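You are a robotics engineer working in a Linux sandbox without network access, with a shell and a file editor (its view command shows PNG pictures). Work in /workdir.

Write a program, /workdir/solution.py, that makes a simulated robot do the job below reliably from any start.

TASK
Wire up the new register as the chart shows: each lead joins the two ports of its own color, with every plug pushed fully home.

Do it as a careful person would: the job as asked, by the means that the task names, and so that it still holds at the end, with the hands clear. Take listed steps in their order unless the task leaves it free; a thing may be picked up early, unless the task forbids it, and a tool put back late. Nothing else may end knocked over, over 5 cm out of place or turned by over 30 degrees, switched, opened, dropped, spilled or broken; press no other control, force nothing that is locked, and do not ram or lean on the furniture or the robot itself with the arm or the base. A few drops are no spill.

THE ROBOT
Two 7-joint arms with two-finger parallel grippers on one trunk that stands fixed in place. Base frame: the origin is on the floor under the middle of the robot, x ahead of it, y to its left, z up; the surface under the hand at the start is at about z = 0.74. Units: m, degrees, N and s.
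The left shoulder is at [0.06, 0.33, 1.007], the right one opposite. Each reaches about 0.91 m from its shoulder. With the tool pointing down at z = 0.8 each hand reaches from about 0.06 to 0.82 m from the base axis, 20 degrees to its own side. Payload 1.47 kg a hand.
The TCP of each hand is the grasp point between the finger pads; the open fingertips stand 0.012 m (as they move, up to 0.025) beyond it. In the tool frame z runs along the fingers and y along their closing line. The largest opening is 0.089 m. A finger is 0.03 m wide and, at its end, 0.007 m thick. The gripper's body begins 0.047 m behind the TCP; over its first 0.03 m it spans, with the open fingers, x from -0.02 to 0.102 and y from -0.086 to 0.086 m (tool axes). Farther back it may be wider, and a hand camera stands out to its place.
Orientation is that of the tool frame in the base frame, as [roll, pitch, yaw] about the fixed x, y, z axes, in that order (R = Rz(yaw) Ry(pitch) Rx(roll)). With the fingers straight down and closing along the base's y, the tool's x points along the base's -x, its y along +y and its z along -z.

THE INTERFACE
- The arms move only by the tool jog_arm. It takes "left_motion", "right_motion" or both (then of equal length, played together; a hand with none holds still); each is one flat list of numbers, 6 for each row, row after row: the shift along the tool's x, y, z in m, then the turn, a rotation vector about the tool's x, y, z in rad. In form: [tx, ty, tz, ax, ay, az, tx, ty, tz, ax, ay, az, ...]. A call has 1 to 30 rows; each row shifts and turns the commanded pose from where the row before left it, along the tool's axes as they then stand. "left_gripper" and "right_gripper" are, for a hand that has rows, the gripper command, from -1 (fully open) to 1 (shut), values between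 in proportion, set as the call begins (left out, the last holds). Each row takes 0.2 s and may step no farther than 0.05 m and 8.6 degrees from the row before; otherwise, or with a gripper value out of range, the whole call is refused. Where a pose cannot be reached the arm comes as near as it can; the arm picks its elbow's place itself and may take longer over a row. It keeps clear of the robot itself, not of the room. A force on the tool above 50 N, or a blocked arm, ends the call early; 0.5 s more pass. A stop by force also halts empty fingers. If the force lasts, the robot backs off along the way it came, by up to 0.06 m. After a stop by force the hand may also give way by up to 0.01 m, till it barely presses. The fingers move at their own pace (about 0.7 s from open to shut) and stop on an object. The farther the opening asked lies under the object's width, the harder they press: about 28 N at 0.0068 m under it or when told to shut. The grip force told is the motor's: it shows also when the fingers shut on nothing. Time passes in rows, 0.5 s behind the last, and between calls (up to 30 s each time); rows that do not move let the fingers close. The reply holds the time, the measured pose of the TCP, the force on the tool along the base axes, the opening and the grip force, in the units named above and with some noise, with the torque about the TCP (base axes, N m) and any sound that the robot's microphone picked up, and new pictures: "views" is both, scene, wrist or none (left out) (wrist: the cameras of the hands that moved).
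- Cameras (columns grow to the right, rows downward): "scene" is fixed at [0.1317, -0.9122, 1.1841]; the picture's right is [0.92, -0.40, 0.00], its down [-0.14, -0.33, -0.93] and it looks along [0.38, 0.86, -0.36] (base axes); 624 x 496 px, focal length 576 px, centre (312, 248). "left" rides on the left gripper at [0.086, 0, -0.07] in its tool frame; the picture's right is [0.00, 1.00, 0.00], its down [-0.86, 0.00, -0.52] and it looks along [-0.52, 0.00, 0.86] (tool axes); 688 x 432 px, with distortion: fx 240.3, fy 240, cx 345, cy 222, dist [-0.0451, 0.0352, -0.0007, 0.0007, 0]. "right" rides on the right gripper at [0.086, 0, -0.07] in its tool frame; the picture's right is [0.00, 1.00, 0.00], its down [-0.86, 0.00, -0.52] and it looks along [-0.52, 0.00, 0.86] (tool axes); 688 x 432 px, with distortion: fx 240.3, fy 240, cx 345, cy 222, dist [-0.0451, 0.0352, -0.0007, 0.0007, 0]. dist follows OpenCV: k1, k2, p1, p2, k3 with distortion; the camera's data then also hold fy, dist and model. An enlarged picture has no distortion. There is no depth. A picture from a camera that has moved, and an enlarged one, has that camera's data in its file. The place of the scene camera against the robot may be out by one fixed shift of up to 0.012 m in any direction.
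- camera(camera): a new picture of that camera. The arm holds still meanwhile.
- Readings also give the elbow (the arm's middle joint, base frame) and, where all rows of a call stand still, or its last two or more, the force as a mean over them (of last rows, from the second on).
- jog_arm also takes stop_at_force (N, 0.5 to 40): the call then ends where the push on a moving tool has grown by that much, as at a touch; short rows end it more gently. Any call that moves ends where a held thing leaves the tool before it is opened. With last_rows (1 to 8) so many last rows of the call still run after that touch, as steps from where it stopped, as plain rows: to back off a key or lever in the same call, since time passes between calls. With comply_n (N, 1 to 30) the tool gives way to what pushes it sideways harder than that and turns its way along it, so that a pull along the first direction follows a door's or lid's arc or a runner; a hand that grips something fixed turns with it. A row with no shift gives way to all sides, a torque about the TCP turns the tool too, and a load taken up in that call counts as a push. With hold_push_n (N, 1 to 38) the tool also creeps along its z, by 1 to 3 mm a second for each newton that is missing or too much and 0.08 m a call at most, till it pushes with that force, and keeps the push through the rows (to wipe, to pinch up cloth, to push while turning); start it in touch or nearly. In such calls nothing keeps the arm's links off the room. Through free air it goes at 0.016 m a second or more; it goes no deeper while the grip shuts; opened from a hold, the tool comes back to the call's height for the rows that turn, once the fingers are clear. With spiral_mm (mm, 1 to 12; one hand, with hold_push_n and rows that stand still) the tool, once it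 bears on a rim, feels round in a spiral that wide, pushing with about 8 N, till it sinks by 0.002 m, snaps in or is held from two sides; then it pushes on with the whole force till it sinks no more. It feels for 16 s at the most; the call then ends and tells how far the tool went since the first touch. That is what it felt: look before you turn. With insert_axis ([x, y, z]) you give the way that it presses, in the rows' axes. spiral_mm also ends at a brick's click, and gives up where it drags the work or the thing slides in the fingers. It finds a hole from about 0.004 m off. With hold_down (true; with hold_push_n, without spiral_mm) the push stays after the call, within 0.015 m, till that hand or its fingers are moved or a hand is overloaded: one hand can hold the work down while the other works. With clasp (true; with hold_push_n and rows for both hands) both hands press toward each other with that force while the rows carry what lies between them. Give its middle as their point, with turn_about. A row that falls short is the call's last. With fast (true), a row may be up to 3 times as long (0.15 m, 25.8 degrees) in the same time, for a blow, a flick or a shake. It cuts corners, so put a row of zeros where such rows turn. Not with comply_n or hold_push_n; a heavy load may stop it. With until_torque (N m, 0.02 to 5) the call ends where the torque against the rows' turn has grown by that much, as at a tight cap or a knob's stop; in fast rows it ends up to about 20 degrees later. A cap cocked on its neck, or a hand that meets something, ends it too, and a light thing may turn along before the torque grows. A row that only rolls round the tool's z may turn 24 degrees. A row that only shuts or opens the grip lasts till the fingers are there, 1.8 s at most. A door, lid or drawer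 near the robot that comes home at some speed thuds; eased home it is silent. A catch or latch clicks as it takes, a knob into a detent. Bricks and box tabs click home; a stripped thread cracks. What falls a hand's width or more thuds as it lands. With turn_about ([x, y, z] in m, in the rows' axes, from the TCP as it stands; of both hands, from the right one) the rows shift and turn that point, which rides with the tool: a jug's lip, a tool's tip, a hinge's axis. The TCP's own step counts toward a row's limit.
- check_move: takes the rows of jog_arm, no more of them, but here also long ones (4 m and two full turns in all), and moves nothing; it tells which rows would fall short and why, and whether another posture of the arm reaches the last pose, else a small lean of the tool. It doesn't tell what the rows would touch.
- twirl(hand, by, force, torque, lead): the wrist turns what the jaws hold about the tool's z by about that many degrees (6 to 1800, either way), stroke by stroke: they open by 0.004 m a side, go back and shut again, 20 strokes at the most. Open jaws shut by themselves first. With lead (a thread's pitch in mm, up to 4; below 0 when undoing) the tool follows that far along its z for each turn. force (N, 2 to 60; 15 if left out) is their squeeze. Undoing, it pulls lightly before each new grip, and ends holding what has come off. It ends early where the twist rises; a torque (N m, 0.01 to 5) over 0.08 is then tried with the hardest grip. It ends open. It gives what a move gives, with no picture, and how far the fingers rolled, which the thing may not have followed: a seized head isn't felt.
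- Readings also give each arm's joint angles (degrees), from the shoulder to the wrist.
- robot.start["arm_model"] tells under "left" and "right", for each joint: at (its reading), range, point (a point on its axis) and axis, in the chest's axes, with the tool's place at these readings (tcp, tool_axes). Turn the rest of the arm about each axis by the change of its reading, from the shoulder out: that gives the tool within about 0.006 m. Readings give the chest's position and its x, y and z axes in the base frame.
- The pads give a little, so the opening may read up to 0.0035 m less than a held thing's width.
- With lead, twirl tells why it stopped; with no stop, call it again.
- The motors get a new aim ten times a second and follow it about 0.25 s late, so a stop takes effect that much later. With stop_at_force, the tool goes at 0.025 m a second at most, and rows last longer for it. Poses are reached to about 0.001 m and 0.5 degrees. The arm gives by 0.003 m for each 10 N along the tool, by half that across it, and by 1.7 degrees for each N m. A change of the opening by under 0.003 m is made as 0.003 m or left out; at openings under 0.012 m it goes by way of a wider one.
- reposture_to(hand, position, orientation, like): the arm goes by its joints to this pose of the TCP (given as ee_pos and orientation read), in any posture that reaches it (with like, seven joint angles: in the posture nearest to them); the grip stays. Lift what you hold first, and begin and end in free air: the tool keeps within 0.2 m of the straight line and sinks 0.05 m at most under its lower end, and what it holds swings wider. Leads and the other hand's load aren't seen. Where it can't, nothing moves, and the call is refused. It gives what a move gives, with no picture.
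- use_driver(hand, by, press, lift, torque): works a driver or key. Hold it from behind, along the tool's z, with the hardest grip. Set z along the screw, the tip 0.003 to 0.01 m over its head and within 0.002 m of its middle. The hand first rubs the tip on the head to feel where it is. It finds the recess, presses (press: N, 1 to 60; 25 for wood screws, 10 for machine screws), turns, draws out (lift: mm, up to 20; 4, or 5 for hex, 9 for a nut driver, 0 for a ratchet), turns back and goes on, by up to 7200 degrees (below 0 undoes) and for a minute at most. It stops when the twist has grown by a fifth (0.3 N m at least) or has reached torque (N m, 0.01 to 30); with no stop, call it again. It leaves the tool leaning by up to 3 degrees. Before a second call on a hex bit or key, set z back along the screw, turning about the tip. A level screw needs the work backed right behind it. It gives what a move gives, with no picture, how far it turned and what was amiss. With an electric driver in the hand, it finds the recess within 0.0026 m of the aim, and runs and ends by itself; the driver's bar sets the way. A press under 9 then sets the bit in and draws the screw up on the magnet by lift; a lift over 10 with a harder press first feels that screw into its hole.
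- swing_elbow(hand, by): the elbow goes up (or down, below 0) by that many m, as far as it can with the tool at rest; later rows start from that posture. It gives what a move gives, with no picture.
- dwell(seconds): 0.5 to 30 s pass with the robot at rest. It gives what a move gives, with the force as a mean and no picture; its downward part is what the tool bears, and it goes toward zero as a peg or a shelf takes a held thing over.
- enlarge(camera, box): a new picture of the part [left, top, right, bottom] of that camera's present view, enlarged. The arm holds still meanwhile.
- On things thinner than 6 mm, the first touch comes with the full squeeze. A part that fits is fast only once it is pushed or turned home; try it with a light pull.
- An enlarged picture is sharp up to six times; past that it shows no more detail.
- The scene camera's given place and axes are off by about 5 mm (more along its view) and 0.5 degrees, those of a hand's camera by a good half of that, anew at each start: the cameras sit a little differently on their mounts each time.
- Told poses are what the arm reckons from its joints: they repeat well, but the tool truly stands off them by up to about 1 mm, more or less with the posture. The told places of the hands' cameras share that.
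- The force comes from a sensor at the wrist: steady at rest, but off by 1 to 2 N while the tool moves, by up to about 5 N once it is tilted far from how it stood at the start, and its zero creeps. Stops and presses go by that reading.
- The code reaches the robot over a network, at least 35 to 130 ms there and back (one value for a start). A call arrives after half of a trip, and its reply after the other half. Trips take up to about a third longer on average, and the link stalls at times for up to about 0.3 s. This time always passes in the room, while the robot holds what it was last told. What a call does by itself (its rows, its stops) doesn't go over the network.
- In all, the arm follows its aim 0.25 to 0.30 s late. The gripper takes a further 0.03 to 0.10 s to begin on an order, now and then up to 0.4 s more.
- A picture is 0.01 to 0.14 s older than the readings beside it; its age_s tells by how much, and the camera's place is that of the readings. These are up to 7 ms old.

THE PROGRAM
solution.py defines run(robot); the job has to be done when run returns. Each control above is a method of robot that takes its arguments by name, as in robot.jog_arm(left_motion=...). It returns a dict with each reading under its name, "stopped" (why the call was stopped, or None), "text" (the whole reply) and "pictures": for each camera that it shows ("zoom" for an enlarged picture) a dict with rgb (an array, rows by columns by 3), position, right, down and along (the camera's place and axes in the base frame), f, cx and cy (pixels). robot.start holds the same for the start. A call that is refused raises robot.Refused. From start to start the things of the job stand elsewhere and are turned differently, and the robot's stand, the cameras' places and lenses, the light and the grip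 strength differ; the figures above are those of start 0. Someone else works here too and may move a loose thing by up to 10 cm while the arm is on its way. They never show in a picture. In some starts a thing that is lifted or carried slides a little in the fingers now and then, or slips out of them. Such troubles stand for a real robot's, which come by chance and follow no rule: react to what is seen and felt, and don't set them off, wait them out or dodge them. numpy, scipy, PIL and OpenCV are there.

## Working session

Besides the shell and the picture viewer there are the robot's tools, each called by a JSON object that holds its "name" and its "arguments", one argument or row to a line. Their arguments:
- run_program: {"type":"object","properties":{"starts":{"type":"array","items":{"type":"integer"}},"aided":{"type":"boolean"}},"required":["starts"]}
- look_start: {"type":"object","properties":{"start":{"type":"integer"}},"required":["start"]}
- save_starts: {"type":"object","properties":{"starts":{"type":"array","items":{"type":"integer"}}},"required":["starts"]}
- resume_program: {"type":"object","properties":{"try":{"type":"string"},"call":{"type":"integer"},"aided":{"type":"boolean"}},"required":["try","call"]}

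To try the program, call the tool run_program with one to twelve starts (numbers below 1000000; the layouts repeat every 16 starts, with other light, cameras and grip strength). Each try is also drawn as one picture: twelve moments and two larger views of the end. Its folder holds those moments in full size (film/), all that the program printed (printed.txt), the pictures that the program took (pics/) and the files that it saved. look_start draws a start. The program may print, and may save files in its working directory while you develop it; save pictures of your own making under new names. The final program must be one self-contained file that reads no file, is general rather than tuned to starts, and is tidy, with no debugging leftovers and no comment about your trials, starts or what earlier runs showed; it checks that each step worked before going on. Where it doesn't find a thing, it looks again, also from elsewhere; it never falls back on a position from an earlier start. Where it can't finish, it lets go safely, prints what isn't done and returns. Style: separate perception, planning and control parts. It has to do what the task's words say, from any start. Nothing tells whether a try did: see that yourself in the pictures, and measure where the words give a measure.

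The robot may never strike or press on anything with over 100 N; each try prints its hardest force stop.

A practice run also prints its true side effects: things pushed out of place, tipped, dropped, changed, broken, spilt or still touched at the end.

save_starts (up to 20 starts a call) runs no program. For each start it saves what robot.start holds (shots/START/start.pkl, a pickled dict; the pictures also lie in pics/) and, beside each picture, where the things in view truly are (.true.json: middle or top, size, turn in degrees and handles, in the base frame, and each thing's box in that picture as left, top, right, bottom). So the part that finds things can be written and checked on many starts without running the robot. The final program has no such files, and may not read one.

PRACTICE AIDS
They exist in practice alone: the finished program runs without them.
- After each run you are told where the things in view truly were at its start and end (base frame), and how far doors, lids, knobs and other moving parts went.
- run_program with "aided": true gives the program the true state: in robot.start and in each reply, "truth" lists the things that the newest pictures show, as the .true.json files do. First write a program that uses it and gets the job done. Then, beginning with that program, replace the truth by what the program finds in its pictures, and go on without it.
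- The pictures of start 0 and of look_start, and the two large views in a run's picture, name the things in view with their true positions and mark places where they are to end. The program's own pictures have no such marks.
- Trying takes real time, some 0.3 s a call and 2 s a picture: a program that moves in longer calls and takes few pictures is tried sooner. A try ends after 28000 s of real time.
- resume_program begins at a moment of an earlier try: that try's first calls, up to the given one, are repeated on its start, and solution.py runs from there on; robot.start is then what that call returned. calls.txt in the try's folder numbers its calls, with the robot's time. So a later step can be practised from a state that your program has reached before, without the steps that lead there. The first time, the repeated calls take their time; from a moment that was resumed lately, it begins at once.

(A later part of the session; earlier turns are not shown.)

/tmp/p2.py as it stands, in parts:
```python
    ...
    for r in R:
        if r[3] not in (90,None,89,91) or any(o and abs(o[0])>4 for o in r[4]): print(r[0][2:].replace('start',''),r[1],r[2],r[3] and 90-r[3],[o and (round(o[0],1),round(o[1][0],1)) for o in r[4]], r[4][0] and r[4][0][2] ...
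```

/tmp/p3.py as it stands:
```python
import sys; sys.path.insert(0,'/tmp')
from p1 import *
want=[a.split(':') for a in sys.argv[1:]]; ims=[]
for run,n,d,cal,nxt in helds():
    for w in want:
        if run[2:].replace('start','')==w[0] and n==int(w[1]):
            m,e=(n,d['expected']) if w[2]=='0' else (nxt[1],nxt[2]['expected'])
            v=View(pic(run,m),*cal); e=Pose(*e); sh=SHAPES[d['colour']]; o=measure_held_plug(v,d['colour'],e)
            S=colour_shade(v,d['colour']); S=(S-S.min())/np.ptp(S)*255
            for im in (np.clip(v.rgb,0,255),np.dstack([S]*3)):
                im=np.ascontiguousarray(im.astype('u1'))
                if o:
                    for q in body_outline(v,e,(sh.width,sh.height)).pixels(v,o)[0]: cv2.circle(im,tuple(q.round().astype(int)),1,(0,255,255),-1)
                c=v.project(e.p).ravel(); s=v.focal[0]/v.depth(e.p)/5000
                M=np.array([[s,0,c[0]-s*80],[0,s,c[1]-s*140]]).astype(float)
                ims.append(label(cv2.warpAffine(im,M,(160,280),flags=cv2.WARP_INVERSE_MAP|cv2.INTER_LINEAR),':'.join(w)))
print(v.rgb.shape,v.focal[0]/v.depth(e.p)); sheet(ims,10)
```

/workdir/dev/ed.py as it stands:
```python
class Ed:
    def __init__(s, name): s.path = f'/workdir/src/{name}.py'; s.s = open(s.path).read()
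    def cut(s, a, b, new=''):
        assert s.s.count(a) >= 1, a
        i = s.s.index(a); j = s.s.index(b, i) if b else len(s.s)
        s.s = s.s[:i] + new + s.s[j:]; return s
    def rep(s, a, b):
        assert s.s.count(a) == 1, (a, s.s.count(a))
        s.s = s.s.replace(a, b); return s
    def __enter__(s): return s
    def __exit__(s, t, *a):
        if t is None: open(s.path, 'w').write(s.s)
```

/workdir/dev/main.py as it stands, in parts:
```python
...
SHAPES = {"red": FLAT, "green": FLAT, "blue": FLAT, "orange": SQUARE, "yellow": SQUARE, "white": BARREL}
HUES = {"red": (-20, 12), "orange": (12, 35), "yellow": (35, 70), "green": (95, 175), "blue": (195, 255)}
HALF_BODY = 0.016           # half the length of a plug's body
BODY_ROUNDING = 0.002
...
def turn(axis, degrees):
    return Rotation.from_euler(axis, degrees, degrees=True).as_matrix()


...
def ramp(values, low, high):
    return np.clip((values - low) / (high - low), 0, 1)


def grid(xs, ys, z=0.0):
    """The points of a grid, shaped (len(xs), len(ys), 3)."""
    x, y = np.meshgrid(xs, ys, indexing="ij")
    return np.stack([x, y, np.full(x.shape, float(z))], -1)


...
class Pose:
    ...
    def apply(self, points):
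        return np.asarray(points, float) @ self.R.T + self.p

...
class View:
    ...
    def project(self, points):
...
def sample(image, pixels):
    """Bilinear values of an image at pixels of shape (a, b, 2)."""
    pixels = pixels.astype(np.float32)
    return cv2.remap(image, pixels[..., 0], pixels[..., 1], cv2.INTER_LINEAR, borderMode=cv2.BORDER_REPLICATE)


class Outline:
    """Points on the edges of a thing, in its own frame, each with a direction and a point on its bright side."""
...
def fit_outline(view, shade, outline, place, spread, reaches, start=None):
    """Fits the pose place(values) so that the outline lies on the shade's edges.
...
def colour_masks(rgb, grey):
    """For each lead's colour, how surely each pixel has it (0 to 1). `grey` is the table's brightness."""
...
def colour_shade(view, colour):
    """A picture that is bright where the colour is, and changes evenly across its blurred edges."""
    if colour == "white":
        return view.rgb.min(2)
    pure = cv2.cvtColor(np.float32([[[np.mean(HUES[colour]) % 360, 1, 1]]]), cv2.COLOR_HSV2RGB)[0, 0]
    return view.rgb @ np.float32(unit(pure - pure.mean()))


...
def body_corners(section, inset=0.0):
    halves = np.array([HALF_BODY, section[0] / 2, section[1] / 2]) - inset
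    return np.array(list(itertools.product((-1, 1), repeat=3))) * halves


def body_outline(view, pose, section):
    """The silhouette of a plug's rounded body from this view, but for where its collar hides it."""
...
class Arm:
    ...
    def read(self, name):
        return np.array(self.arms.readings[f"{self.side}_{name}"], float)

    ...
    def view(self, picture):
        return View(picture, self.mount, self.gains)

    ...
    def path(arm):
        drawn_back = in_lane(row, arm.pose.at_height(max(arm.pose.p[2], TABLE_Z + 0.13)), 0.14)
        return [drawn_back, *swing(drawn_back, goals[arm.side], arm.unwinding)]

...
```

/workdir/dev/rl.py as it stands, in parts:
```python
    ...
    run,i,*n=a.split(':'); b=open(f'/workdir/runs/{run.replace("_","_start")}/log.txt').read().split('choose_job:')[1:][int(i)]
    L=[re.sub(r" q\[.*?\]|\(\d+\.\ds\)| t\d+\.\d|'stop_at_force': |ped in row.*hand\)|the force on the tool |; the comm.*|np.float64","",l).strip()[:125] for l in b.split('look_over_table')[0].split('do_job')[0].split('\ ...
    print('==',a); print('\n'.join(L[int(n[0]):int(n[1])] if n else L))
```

View /tmp/a.png

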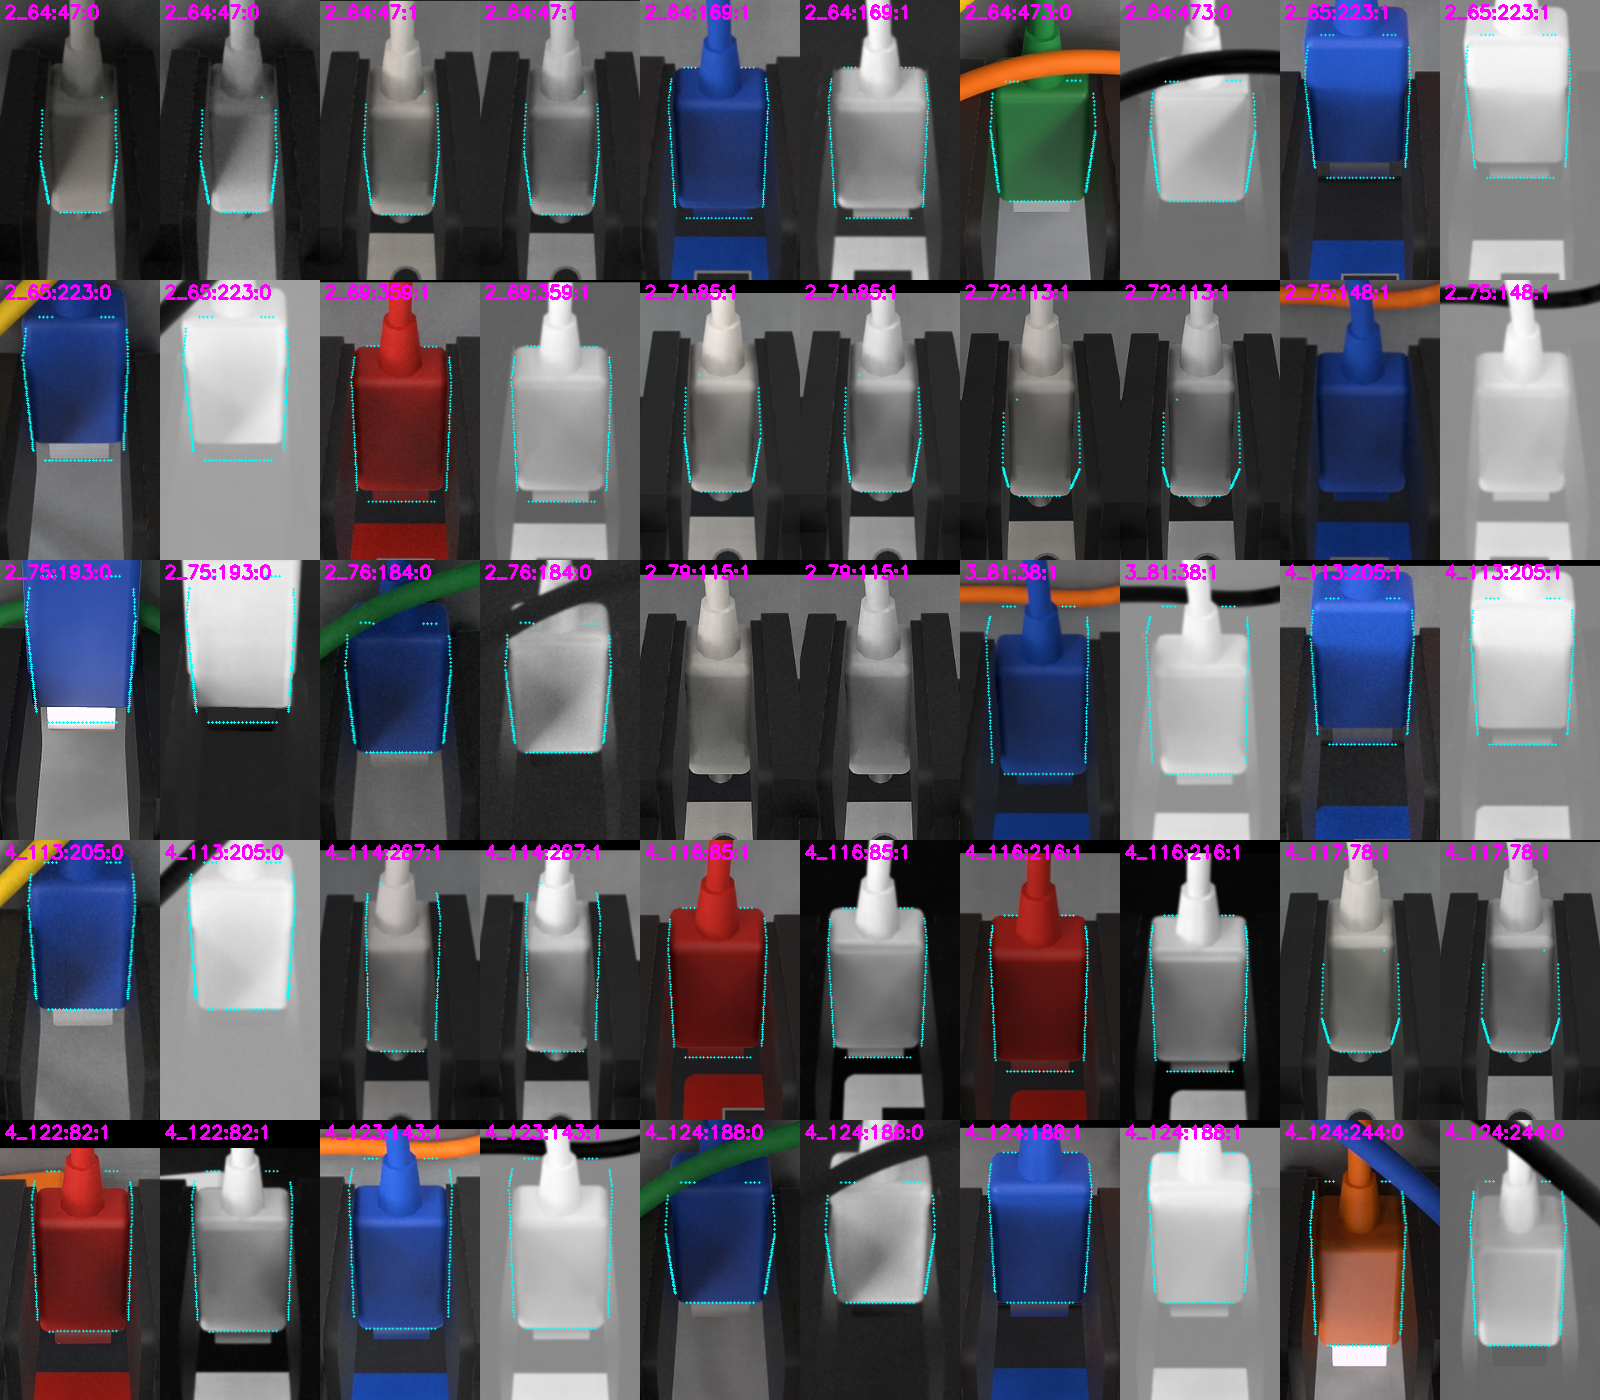

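```bash
cd /workdir; python - <<'E'
import sys; sys.path.insert(0,'dev')
from ed import Ed
with Ed('30_plugs') as e:
    e.cut('def measure_held_plug', None, '''def displaced(shape, along, across, pitch, widening=0.0):
    """A plug's pose against the level one, if it has slid and lay on the table with one end raised."""
    underside = np.array([(0.001 - HALF_BODY, 0, -shape.height / 2), (HALF_BODY - 0.001, 0, -shape.height / 2),
                          (HALF_BODY + shape.tip, 0, 0.0012 - shape.rim[1] / 2)])
    R = turn("y", pitch)
    return Pose(np.array([along, across, -(underside @ R[2]).min() - shape.height / 2]), R * (1, 1 + widening, 1))


def slide_and_pitch(view, colour, expected):
    """Roughly how far a held plug has slid and how far its nose dips, from the corners of its body."""
    shape, shade = SHAPES[colour], colour_shade(view, colour)
    x, y, z = body_corners((shape.width, shape.height), BODY_ROUNDING)[-1]
    spans = [(1, 0.003, y)] if colour == "white" else [(1, 0.0069, 0.0076), (-1, 0.005, y)]
    corners = Outline([((end * x, side * inner, end * z), (end * x, side * outer, end * z), (0, 0, 0))
                       for end, inner, outer in spans for side in (1, -1)], BODY_ROUNDING)
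    if colour != "white":
        top = expected.apply(grid(np.linspace(-0.01, 0, 5), np.linspace(-y, y, 5), shape.height / 2))
        shade = ramp(shade / np.percentile(sample(shade, view.project(top)), 75), 0.25, 0.7).astype(np.float32)
        masks = colour_masks(view.rgb, np.percentile(view.rgb, 90))
        shade[ndimage.maximum_filter(sum(masks[other] for other in HUES if other != colour), 3) > 0.9] = np.nan

    def contrast(trial):
        pixels, normals = corners.pixels(view, expected @ displaced(shape, trial[0], 0, trial[1]))
        pairs = sample(shade, pixels[:, None] + np.array([-5, -2, 2, 5])[:, None] * normals[:, None])
        return np.nansum(pairs @ (1, 1, -1, -1)) * (0.85 if trial[1] else 1) * (1 - 10 * abs(trial[0]))

    pitches = (0,) if colour == "white" else range(-6, 28, 2)
    return max(itertools.product(np.arange(-0.017, 0.0101, 0.0005), pitches), key=contrast)


def measure_held_plug(view, colour, expected):
    """The pose of the plug between the fingers, or None."""
    shape = SHAPES[colour]
    along, pitch = slide_and_pitch(view, colour, expected)

    def place(values):
        return expected @ displaced(shape, *values + (along, 0, pitch, 0))

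    outline = body_outline(view, place(np.zeros(4)), (shape.width, shape.height))
    spread = (0.002, 0.0005, 3 if pitch else 0.3, 0.05)
    values, found = fit_outline(view, colour_shade(view, colour), outline, place, spread, (4, 3, 2))
    return place(values * (1, 1, 1, 0)) if found.mean() > 0.4 else None
''')
E
python - <<'E'
s=open('/tmp/p2.py').read()
s=s.replace("if r[3] not in (90,None,89,91) or any(o and abs(o[0])>4 for o in r[4]):","if any(o is None or abs(o[0]-(90-(r[3] or 90)))>3 for o in r[4]) or (r[3] or 90)<85 or len(r[4])>1 and abs(r[4][0][1][0]-r[4][1][1][0])>2:")
open('/tmp/p2.py','w').write(s)
E
python /tmp/p2.py | sed 's/np.float64//g; s/[()]//g'
```

```text
96.37715244293213
red 0 41 [-0.9 -0.7 -0.3 -0.1 -0.   0.3  0.4] none 0
red 1 40 [-3.  -1.8 -0.6 -0.3  0.1  0.5  0.7] none 0
green 0 41 [-1.5 -0.6 -0.1  0.1  0.3  0.6  0.7] none 1
green 1 39 [-4.7 -2.5 -0.5 -0.1  0.3  0.5  2.5] none 0
blue 0 44 [-0.7 -0.6 -0.3 -0.1  0.1  0.4  0.8] none 0
blue 1 44 [-3.5 -1.3 -0.4 -0.1  0.2  0.6  0.7] none 0
orange 0 36 [-0.7 -0.7 -0.2 -0.1  0.2  0.5  0.7] none 0
orange 1 35 [-0.9 -0.7 -0.4 -0.2  0.2  0.5  0.6] none 0
yellow 0 43 [-0.6 -0.4 -0.2  0.   0.3  0.5  0.6] none 0
yellow 1 43 [-2.  -0.9 -0.4 -0.   0.3  0.5  1.2] none 0
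white 0 36 [-0.2 -0.2 -0.1  0.   0.1  0.1  0.2] none 1
white 1 35 [-0.1 -0.1  0.   0.1  0.1  0.2  0.2] none 0
2_64 267 orange 8 [7.9, -1.7, 7.1, -1.2] [0.9 0.1 0. ]
2_64 368 white 8 [0.1, 0.1, 0.0, 0.3] [-2.8 -1.1  2.5]
2_65 128 green 0 [0.5, -0.2, 2.5, -2.3] [-0.3  0.2  0.4]
2_68 242 orange 9 [8.4, -0.8, 7.8, -0.5] [-0.2 -0.2 -0.1]
2_72 16 yellow None [-0.3, 1.0, -2.0, -1.2] False
2_73 142 blue 0 [-0.2, 0.2, -3.5, -1.4] [-1.8 -0.6  0.5]
2_75 193 blue -4 [0.0, -18.9] [-10.5  -0.4   7.3]
2_79 163 blue 7 [7.2, 0.8, 7.2, 0.8] [-1.3 -0.5  0.7]
4_114 111 white 0 [None, 0.1, 1.0] None
4_114 393 green 0 [-0.4, 0.3, -4.7, -2.4] [-1.8  0.6  0.4]
4_116 216 red 2 [-1.0, 3.2, -2.3, 2.4] [-6.7  1.1  4.2]
4_116 773 green 0 [-0.5, 0.2, -1.9, -2.9] [-2.   0.3  0.4]
4_118 160 blue 3 [0.6, 1.2, -0.5, 2.3] [-2.6  0.6  0.3]
4_118 193 blue 10 [10.2, -0.5, 9.8, 0.5] [-0.9  0.7 -0.1]
4_123 479 green 0 [-0.1, 1.0, -3.1, -0.4] [-1.8  0.4  0.5]
4_124 580 green 31 [None, 22.0, -7.4] None
4_125 243 blue 7 [6.3, -9.9, 5.9, -9.7] [-3.3  0.8  1.9]
4_125 399 blue 12 [0.1, -4.8, 11.7, -5.0] [-1.4 -0.3  3.5]
4_125 469 blue 11 [10.5, 0.2, 10.3, 0.6] [-0.9 -0.9 -0.1]
4_125 634 blue 20 [-0.1, 0.5, 20.9, -0.2] [-0.2 -0.2  5.5]
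4_125 800 blue 23 [24.1, -1.3, 23.9, -0.8] [ 0.9  0.  -1.3]
```

```bash
cd /workdir; sed -i 's/for im in (np.clip(v.rgb,0,255),np.dstack(\[S\]\*3)):/for im in (np.clip(v.rgb*1.4,0,255),):/; s#/5000#/6500#; s/s\*80/s*100/; s/s\*140/s*170/; s/(160,280)/(200,340)/; s/sheet(ims,10)/sheet(ims,8)/' /tmp/p3.py; python /tmp/p3.py $(for a in 2_65:128 2_72:16 2_73:142 4_114:393 4_116:773 4_123:479 4_116:216 4_116:85; do echo $a:0 $a:1; done)
```

```text
(433, 688, 3) 5924.636043790135
```

View /tmp/a.png

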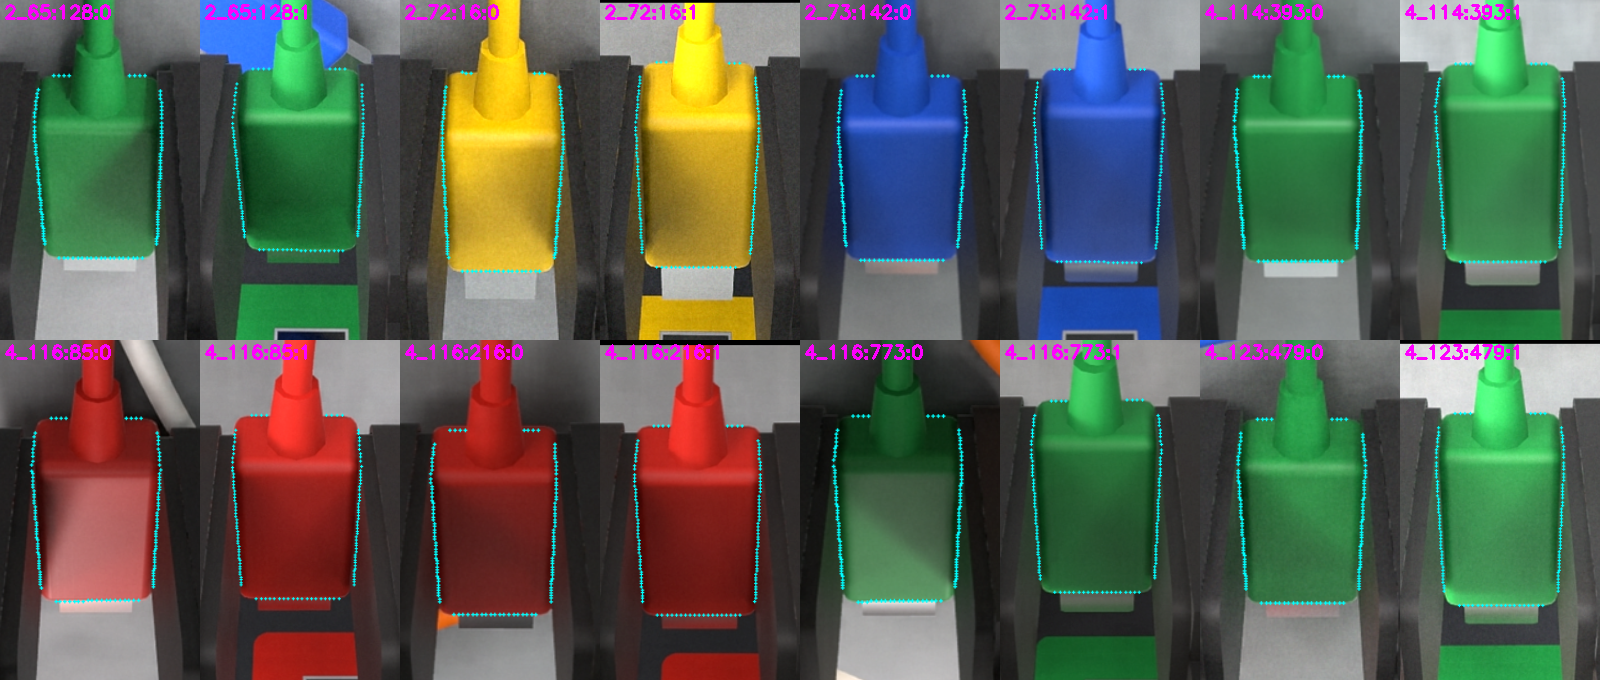

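```bash
cd /workdir; grep -E '^survey' runs/034_start116/log.txt runs/032_start68/log.txt runs/035_start4/log.txt| cut -c1-520; grep -E 'measure_port|push_home' runs/034_start116/log.txt | sed -n 5,36p | cut -c1-110; sed -n 60,150p src/20_ports.py
```

```text
runs/034_start116/log.txt:survey: ('[601.3, -101.4, 740.0] [0.0, 0.0, -0.1]', [('yellow', [601.0, -215.2]), ('green', [600.8, -309.8]), ('white', [602.2, 323.1]), ('white', [601.5, 2.4]), ('yellow', [600.4, -526.3]), ('orange', [601.1, -171.4]), ('orange', [600.6, -420.3]), ('green', [601.2, -127.7]), ('red', [601.3, -84.3]), ('blue', [601.4, -40.9]), ('blue', [602.0, 232.8]), ('red', [601.7, 108.2])]) (1.3s)
runs/032_start68/log.txt:survey: ('[600.5, -99.4, 740.0] [0.0, 0.0, 0.2]', [('yellow', [600.8, -210.3]), ('white', [600.2, 9.4]), ('yellow', [601.7, -520.2]), ('orange', [601.4, -415.1]), ('white', [599.3, 321.8]), ('orange', [600.7, -166.3]), ('green', [601.1, -305.2]), ('green', [600.6, -122.4]), ('red', [600.4, -78.5]), ('blue', [600.3, -34.6]), ('red', [599.9, 115.2]), ('blue', [599.6, 232.3])]) (1.9s)
runs/035_start4/log.txt:survey: ('[600.1, -97.8, 740.0] [0.0, 0.0, -0.1]', [('yellow', [599.8, -210.9]), ('white', [601.0, 325.0]), ('white', [600.3, 9.9]), ('orange', [599.4, -416.2]), ('orange', [599.9, -166.7]), ('yellow', [599.2, -521.1]), ('green', [599.6, -306.0]), ('green', [600.0, -122.6]), ('red', [600.1, -78.4]), ('red', [600.6, 118.4]), ('blue', [600.8, 235.1]), ('blue', [600.2, -34.4])]) (1.7s)
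measure_port: None at None (0.1s)
push_home: False red tip [0.3, -1.4, 0.8] (0.0s)
measure_port: None at None (0.1s)
push_home: False red tip [-0.2, -0.2, 1.5] (0.0s)
measure_port: None at None (0.1s)
push_home: False red tip [-0.3, -0.8, 0.9] (0.0s)
measure_port: None at None (0.1s)
push_home: False red tip [1.1, -0.2, 0.8] (0.0s)
measure_port: None at None (0.1s)
push_home: False red tip [-0.5, -0.4, 0.5] (0.0s)
measure_port: None at None (0.1s)
push_home: False red tip [0.1, -1.0, 1.1] (0.0s)
measure_port: [-0.1, 2.9, 0.0] [0.0, 0.0, 0.0] at [600.7, -307.0, 775.7] [0.0, 0.0, -0.1] (0.1s)
push_home: True green tip [9.1, 0.5, -0.6] (0.0s)
measure_port: None at None (0.1s)
push_home: False red tip [4.6, 0.1, 0.5] (0.0s)
measure_port: None at None (0.1s)
push_home: False red tip [3.9, 0.3, 1.7] (0.0s)
measure_port: None at None (0.1s)
push_home: False red tip [4.4, 0.8, 1.1] (0.0s)
measure_port: None at None (0.1s)
push_home: False red tip [4.2, 0.2, 1.9] (0.0s)
measure_port: None at None (0.1s)
push_home: False red tip [3.6, 0.1, 0.8] (0.0s)
measure_port: None at None (0.1s)
push_home: False red tip [4.5, 0.2, 1.4] (0.0s)
measure_port: None at None (0.1s)
push_home: False red tip [0.1, -0.1, 0.9] (0.0s)
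measure_port: None at None (0.1s)
push_home: False red tip [0.6, -0.1, 0.9] (0.0s)
measure_port: [0.1, 8.6, 0.0] [0.0, 0.0, 0.0] at [601.8, 116.8, 775.7] [0.0, 0.0, -0.1] (0.1s)
push_home: True red tip [9.3, 0.9, 1.0] (0.0s)
def port_outline(shape, visible_width=None):
    """A port's edges: those of its patch and of its rim, or as much as shows through a gap this wide."""
    half_y, half_z = np.array(PATCH) / 2
    span = half_y - 0.004 if visible_width is None else visible_width / 2
    edges = [((0, -span, z), (0, span, z), (0, 0, 0)) for z in (-half_z, half_z)]
    if visible_width is None:
        edges += [((0, y, 0.004 - half_z), (0, y, half_z - 0.004), (0, 0, 0)) for y in (-half_y, half_y)]
    if shape.is_round:
        angles = np.linspace(0, 2 * np.pi, 12, endpoint=False)
        corners = np.c_[np.zeros(12), np.cos(angles), np.sin(angles)]
    else:
        corners = np.array([(0, 1, 1), (0, -1, 1), (0, -1, -1), (0, 1, -1)])
    corners = corners * (0, shape.rim[0] / 2, shape.rim[1] / 2)
    for start, end in zip(corners, np.roll(corners, 1, axis=0)):
        edges.append((0.9 * start + 0.1 * end, 0.1 * start + 0.9 * end, start + end))
    return Outline(edges, spacing=0.0007)


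def port_candidates(view):
    """Coloured patches at the ports' height with a hole in them and a dark ground: (score, colour, place)."""
    step = 0.002
    xs, ys = np.arange(0.42, 0.82, step), np.arange(-0.8, 0.8, step)
    grey = np.median(view.rgb[:len(view.rgb) // 4])
    masks = colour_masks(view.rgb, grey)
    masks["white"] = ramp(view.rgb.min(2) / grey, 0.45, 0.85).astype(np.float32)
    masks["light"] = ramp(view.rgb.max(2) / grey, 0.45, 0.85).astype(np.float32)
    levels = {dz: view.project(grid(xs, ys, PORT_Z + dz)) for dz in (-0.024, -0.017, -0.009, 0.0, 0.009)}

    def band(name, dz, dy, width):
        values = sample(masks[name], levels[dz]) * view.shows(levels[dz])
        return ndimage.shift(ndimage.uniform_filter1d(values, round(width / step), axis=1), (0, dy / step), order=0)

    ground = (band("light", -0.024, 0, 0.03) + band("light", -0.017, 0, 0.03)) / 2
    found = []
    for colour in SHAPES:
        ring = np.min([band(colour, -0.009, 0, 0.026), band(colour, 0.009, 0, 0.026),
                       band(colour, 0.0, 0.012, 0.006), band(colour, 0.0, -0.012, 0.006)], axis=0)
        beside = (band(colour, 0.0, 0.022, 0.006) + band(colour, 0.0, -0.022, 0.006)) / 2
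        score = ring - ground - 0.5 * beside - 0.4 * band(colour, 0.0, 0, 0.006)
        peaks = (score == ndimage.maximum_filter(score, 15)) & (score > 0.25)
        found += [(score[i, j], colour, np.array([xs[i], ys[j], PORT_Z])) for i, j in zip(*np.nonzero(peaks))]
    return found


def find_ports(views):
    """The ports that these views show, at most two of a colour, and the frame of their row; or None."""
    sightings = []
    for view in views:
        for score, colour, place in port_candidates(view):
            shift, found = fit_outline(view, colour_shade(view, colour), port_outline(SHAPES[colour]),
                                       lambda values: Pose(place + values), (0.006, 0.006, 0.0003), (3, 2, 2))
            if found[:4].mean() > 0.6:
                sightings.append((score * view.focal[0] / view.depth(place), colour, place + shift, view))
    places = np.array([sighting[2] for sighting in sightings]).reshape(-1, 3)
    lines = [np.polyfit([a[1], b[1]], [a[0], b[0]], 1) for a, b in itertools.combinations(places, 2)
             if abs(a[1] - b[1]) > max(0.15, 3 * abs(a[0] - b[0]))]
    if not lines:
        return None
    in_row = max((np.abs(np.polyval(line, places[:, 1]) - places[:, 0]) < 0.009 for line in lines), key=np.sum)
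    line = np.polyfit(places[in_row, 1], places[in_row, 0], 1)
    middle = (places[in_row, 1].min() + places[in_row, 1].max()) / 2
    row = Pose(np.array([np.polyval(line, middle), middle, TABLE_Z]), turn("z", -np.degrees(np.arctan(line[0]))))
    ports = []
    for _, colour, place, view in sorted(itertools.compress(sightings, in_row), key=lambda sighting: -sighting[0]):
        pose = Pose(view.on_plane(view.project(place), row.p, row.R[:, 0])[0], row.R).at_height(PORT_Z)
        is_new = all(port.pose.gap_to(pose)[0] > 0.025 for port in ports)
        if is_new and sum(port.colour == colour for port in ports) < 2:
            ports.append(Port(colour, pose))
    return ports, row


def measure_port(view, port, gap):
    """The port's pose as seen through the gap between the fingers, or None."""
    shape, shade = SHAPES[port.colour], colour_shade(view, port.colour)
    outline = port_outline(shape, visible_width=gap - 0.004)

    def place(values):
        depth, across, growth = values
        return port.pose @ Pose(np.array([depth, across, 0]), (1 + growth) * np.eye(3))

    steps = np.arange(-0.007, 0.0071, 0.0007)
    start = best_placement(view, shade, outline, place, itertools.product(steps, 1.5 * steps, [0.0]), 2.5)
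    values, found = fit_outline(view, shade, outline, place, (0.004, 0.004, 0.01), (4, 3, 2), start)
    return place(values * (1, 1, 0)) if found[2:].mean() > 0.45 and found[:2].max() > 0.5 else None
```

```bash
cd /workdir; python - <<'E'
import re,glob,numpy as np
A=[];none={}
for f in sorted(glob.glob('runs/03[0-4]*/log.txt')):
    for i,b in enumerate(open(f).read().split('choose_job:')[1:]):
        m=re.findall(r'measure_port: (None|\[.*?\])',b); p=re.findall(r'push_home: (\w+) (\w+)',b)
        if not m: continue
        if m[0]!='None': A.append(eval(m[0]))
        if 'None' in m or len(p)>1: print(f[7:-8].replace('start',''),i,p[0][1] if p else '',[x if x=='None' else eval(x)[:2] for x in m][:3],''.join(x[0][0] for x in p))
A=np.array(A); print(len(A),A.std(0).round(1),np.percentile(np.abs(A),[90,99,100],axis=0).round(1).tolist())
E
```

```text
0_49 7 blue [[-0.2, 2.1], [0.1, 0.2], [0.4, -0.2]] FFFFFF
0_49 8 blue [[0.9, -0.2], [-0.0, 0.1], [-0.4, -0.2]] FFFFFF
0_49 10 blue [[0.1, 0.1], [-0.4, -0.1], [0.1, 0.5]] FFFFFF
0_53 5 blue [[2.0, 1.0], [0.2, 0.0], [0.3, -0.3]] FFFFFF
0_53 13 yellow [[1.7, 1.1], [-0.4, -0.1], [-0.0, 0.8]] FFT
0_56 10 orange [[-0.5, 0.3], [-0.0, 0.4], [-0.2, -0.8]] FFFFFF
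0_57 7 orange [[1.3, -0.4], [0.5, -0.2], [-2.7, -0.3]] FFFFF
0_59 5 blue [[2.3, -1.1], [-0.7, 0.0]] FT
0_60 12 orange [[1.5, 2.2], [0.2, -0.0], [0.1, -0.2]] FFFFFF
2_73 0 yellow ['None'] T
3_91 3 yellow ['None'] T
4_116 2 red ['None', 'None', 'None'] FFFFFF
4_116 4 red ['None', 'None', 'None'] FFFFFF
4_116 5 red ['None', 'None', [0.1, 8.6]] FFT
4_124 22 green [[0.6, 0.2], [-0.3, -0.0]] FF
4_125 9 blue [[1.3, -0.9], [0.3, 0.1], [-0.4, 0.1]] FF
4_125 13 blue [[-1.0, 1.7], [-0.2, -0.1], [-0.0, -0.1]] FFF
4_125 14 blue [[0.3, 0.3], [0.1, 0.0]] FF
4_125 22 blue [[-0.8, -0.1], [0.5, -0.2], [0.1, 0.1]] FFFFF
4_125 26 blue [[0.1, -0.2], [-0.0, 0.3], [-0.3, -0.1]] FFFFFF
396 [1.3 1.3 0. ] [[2.6, 2.2, 0.0], [4.0, 5.0, 0.0], [5.5, 5.8, 0.0]]
```

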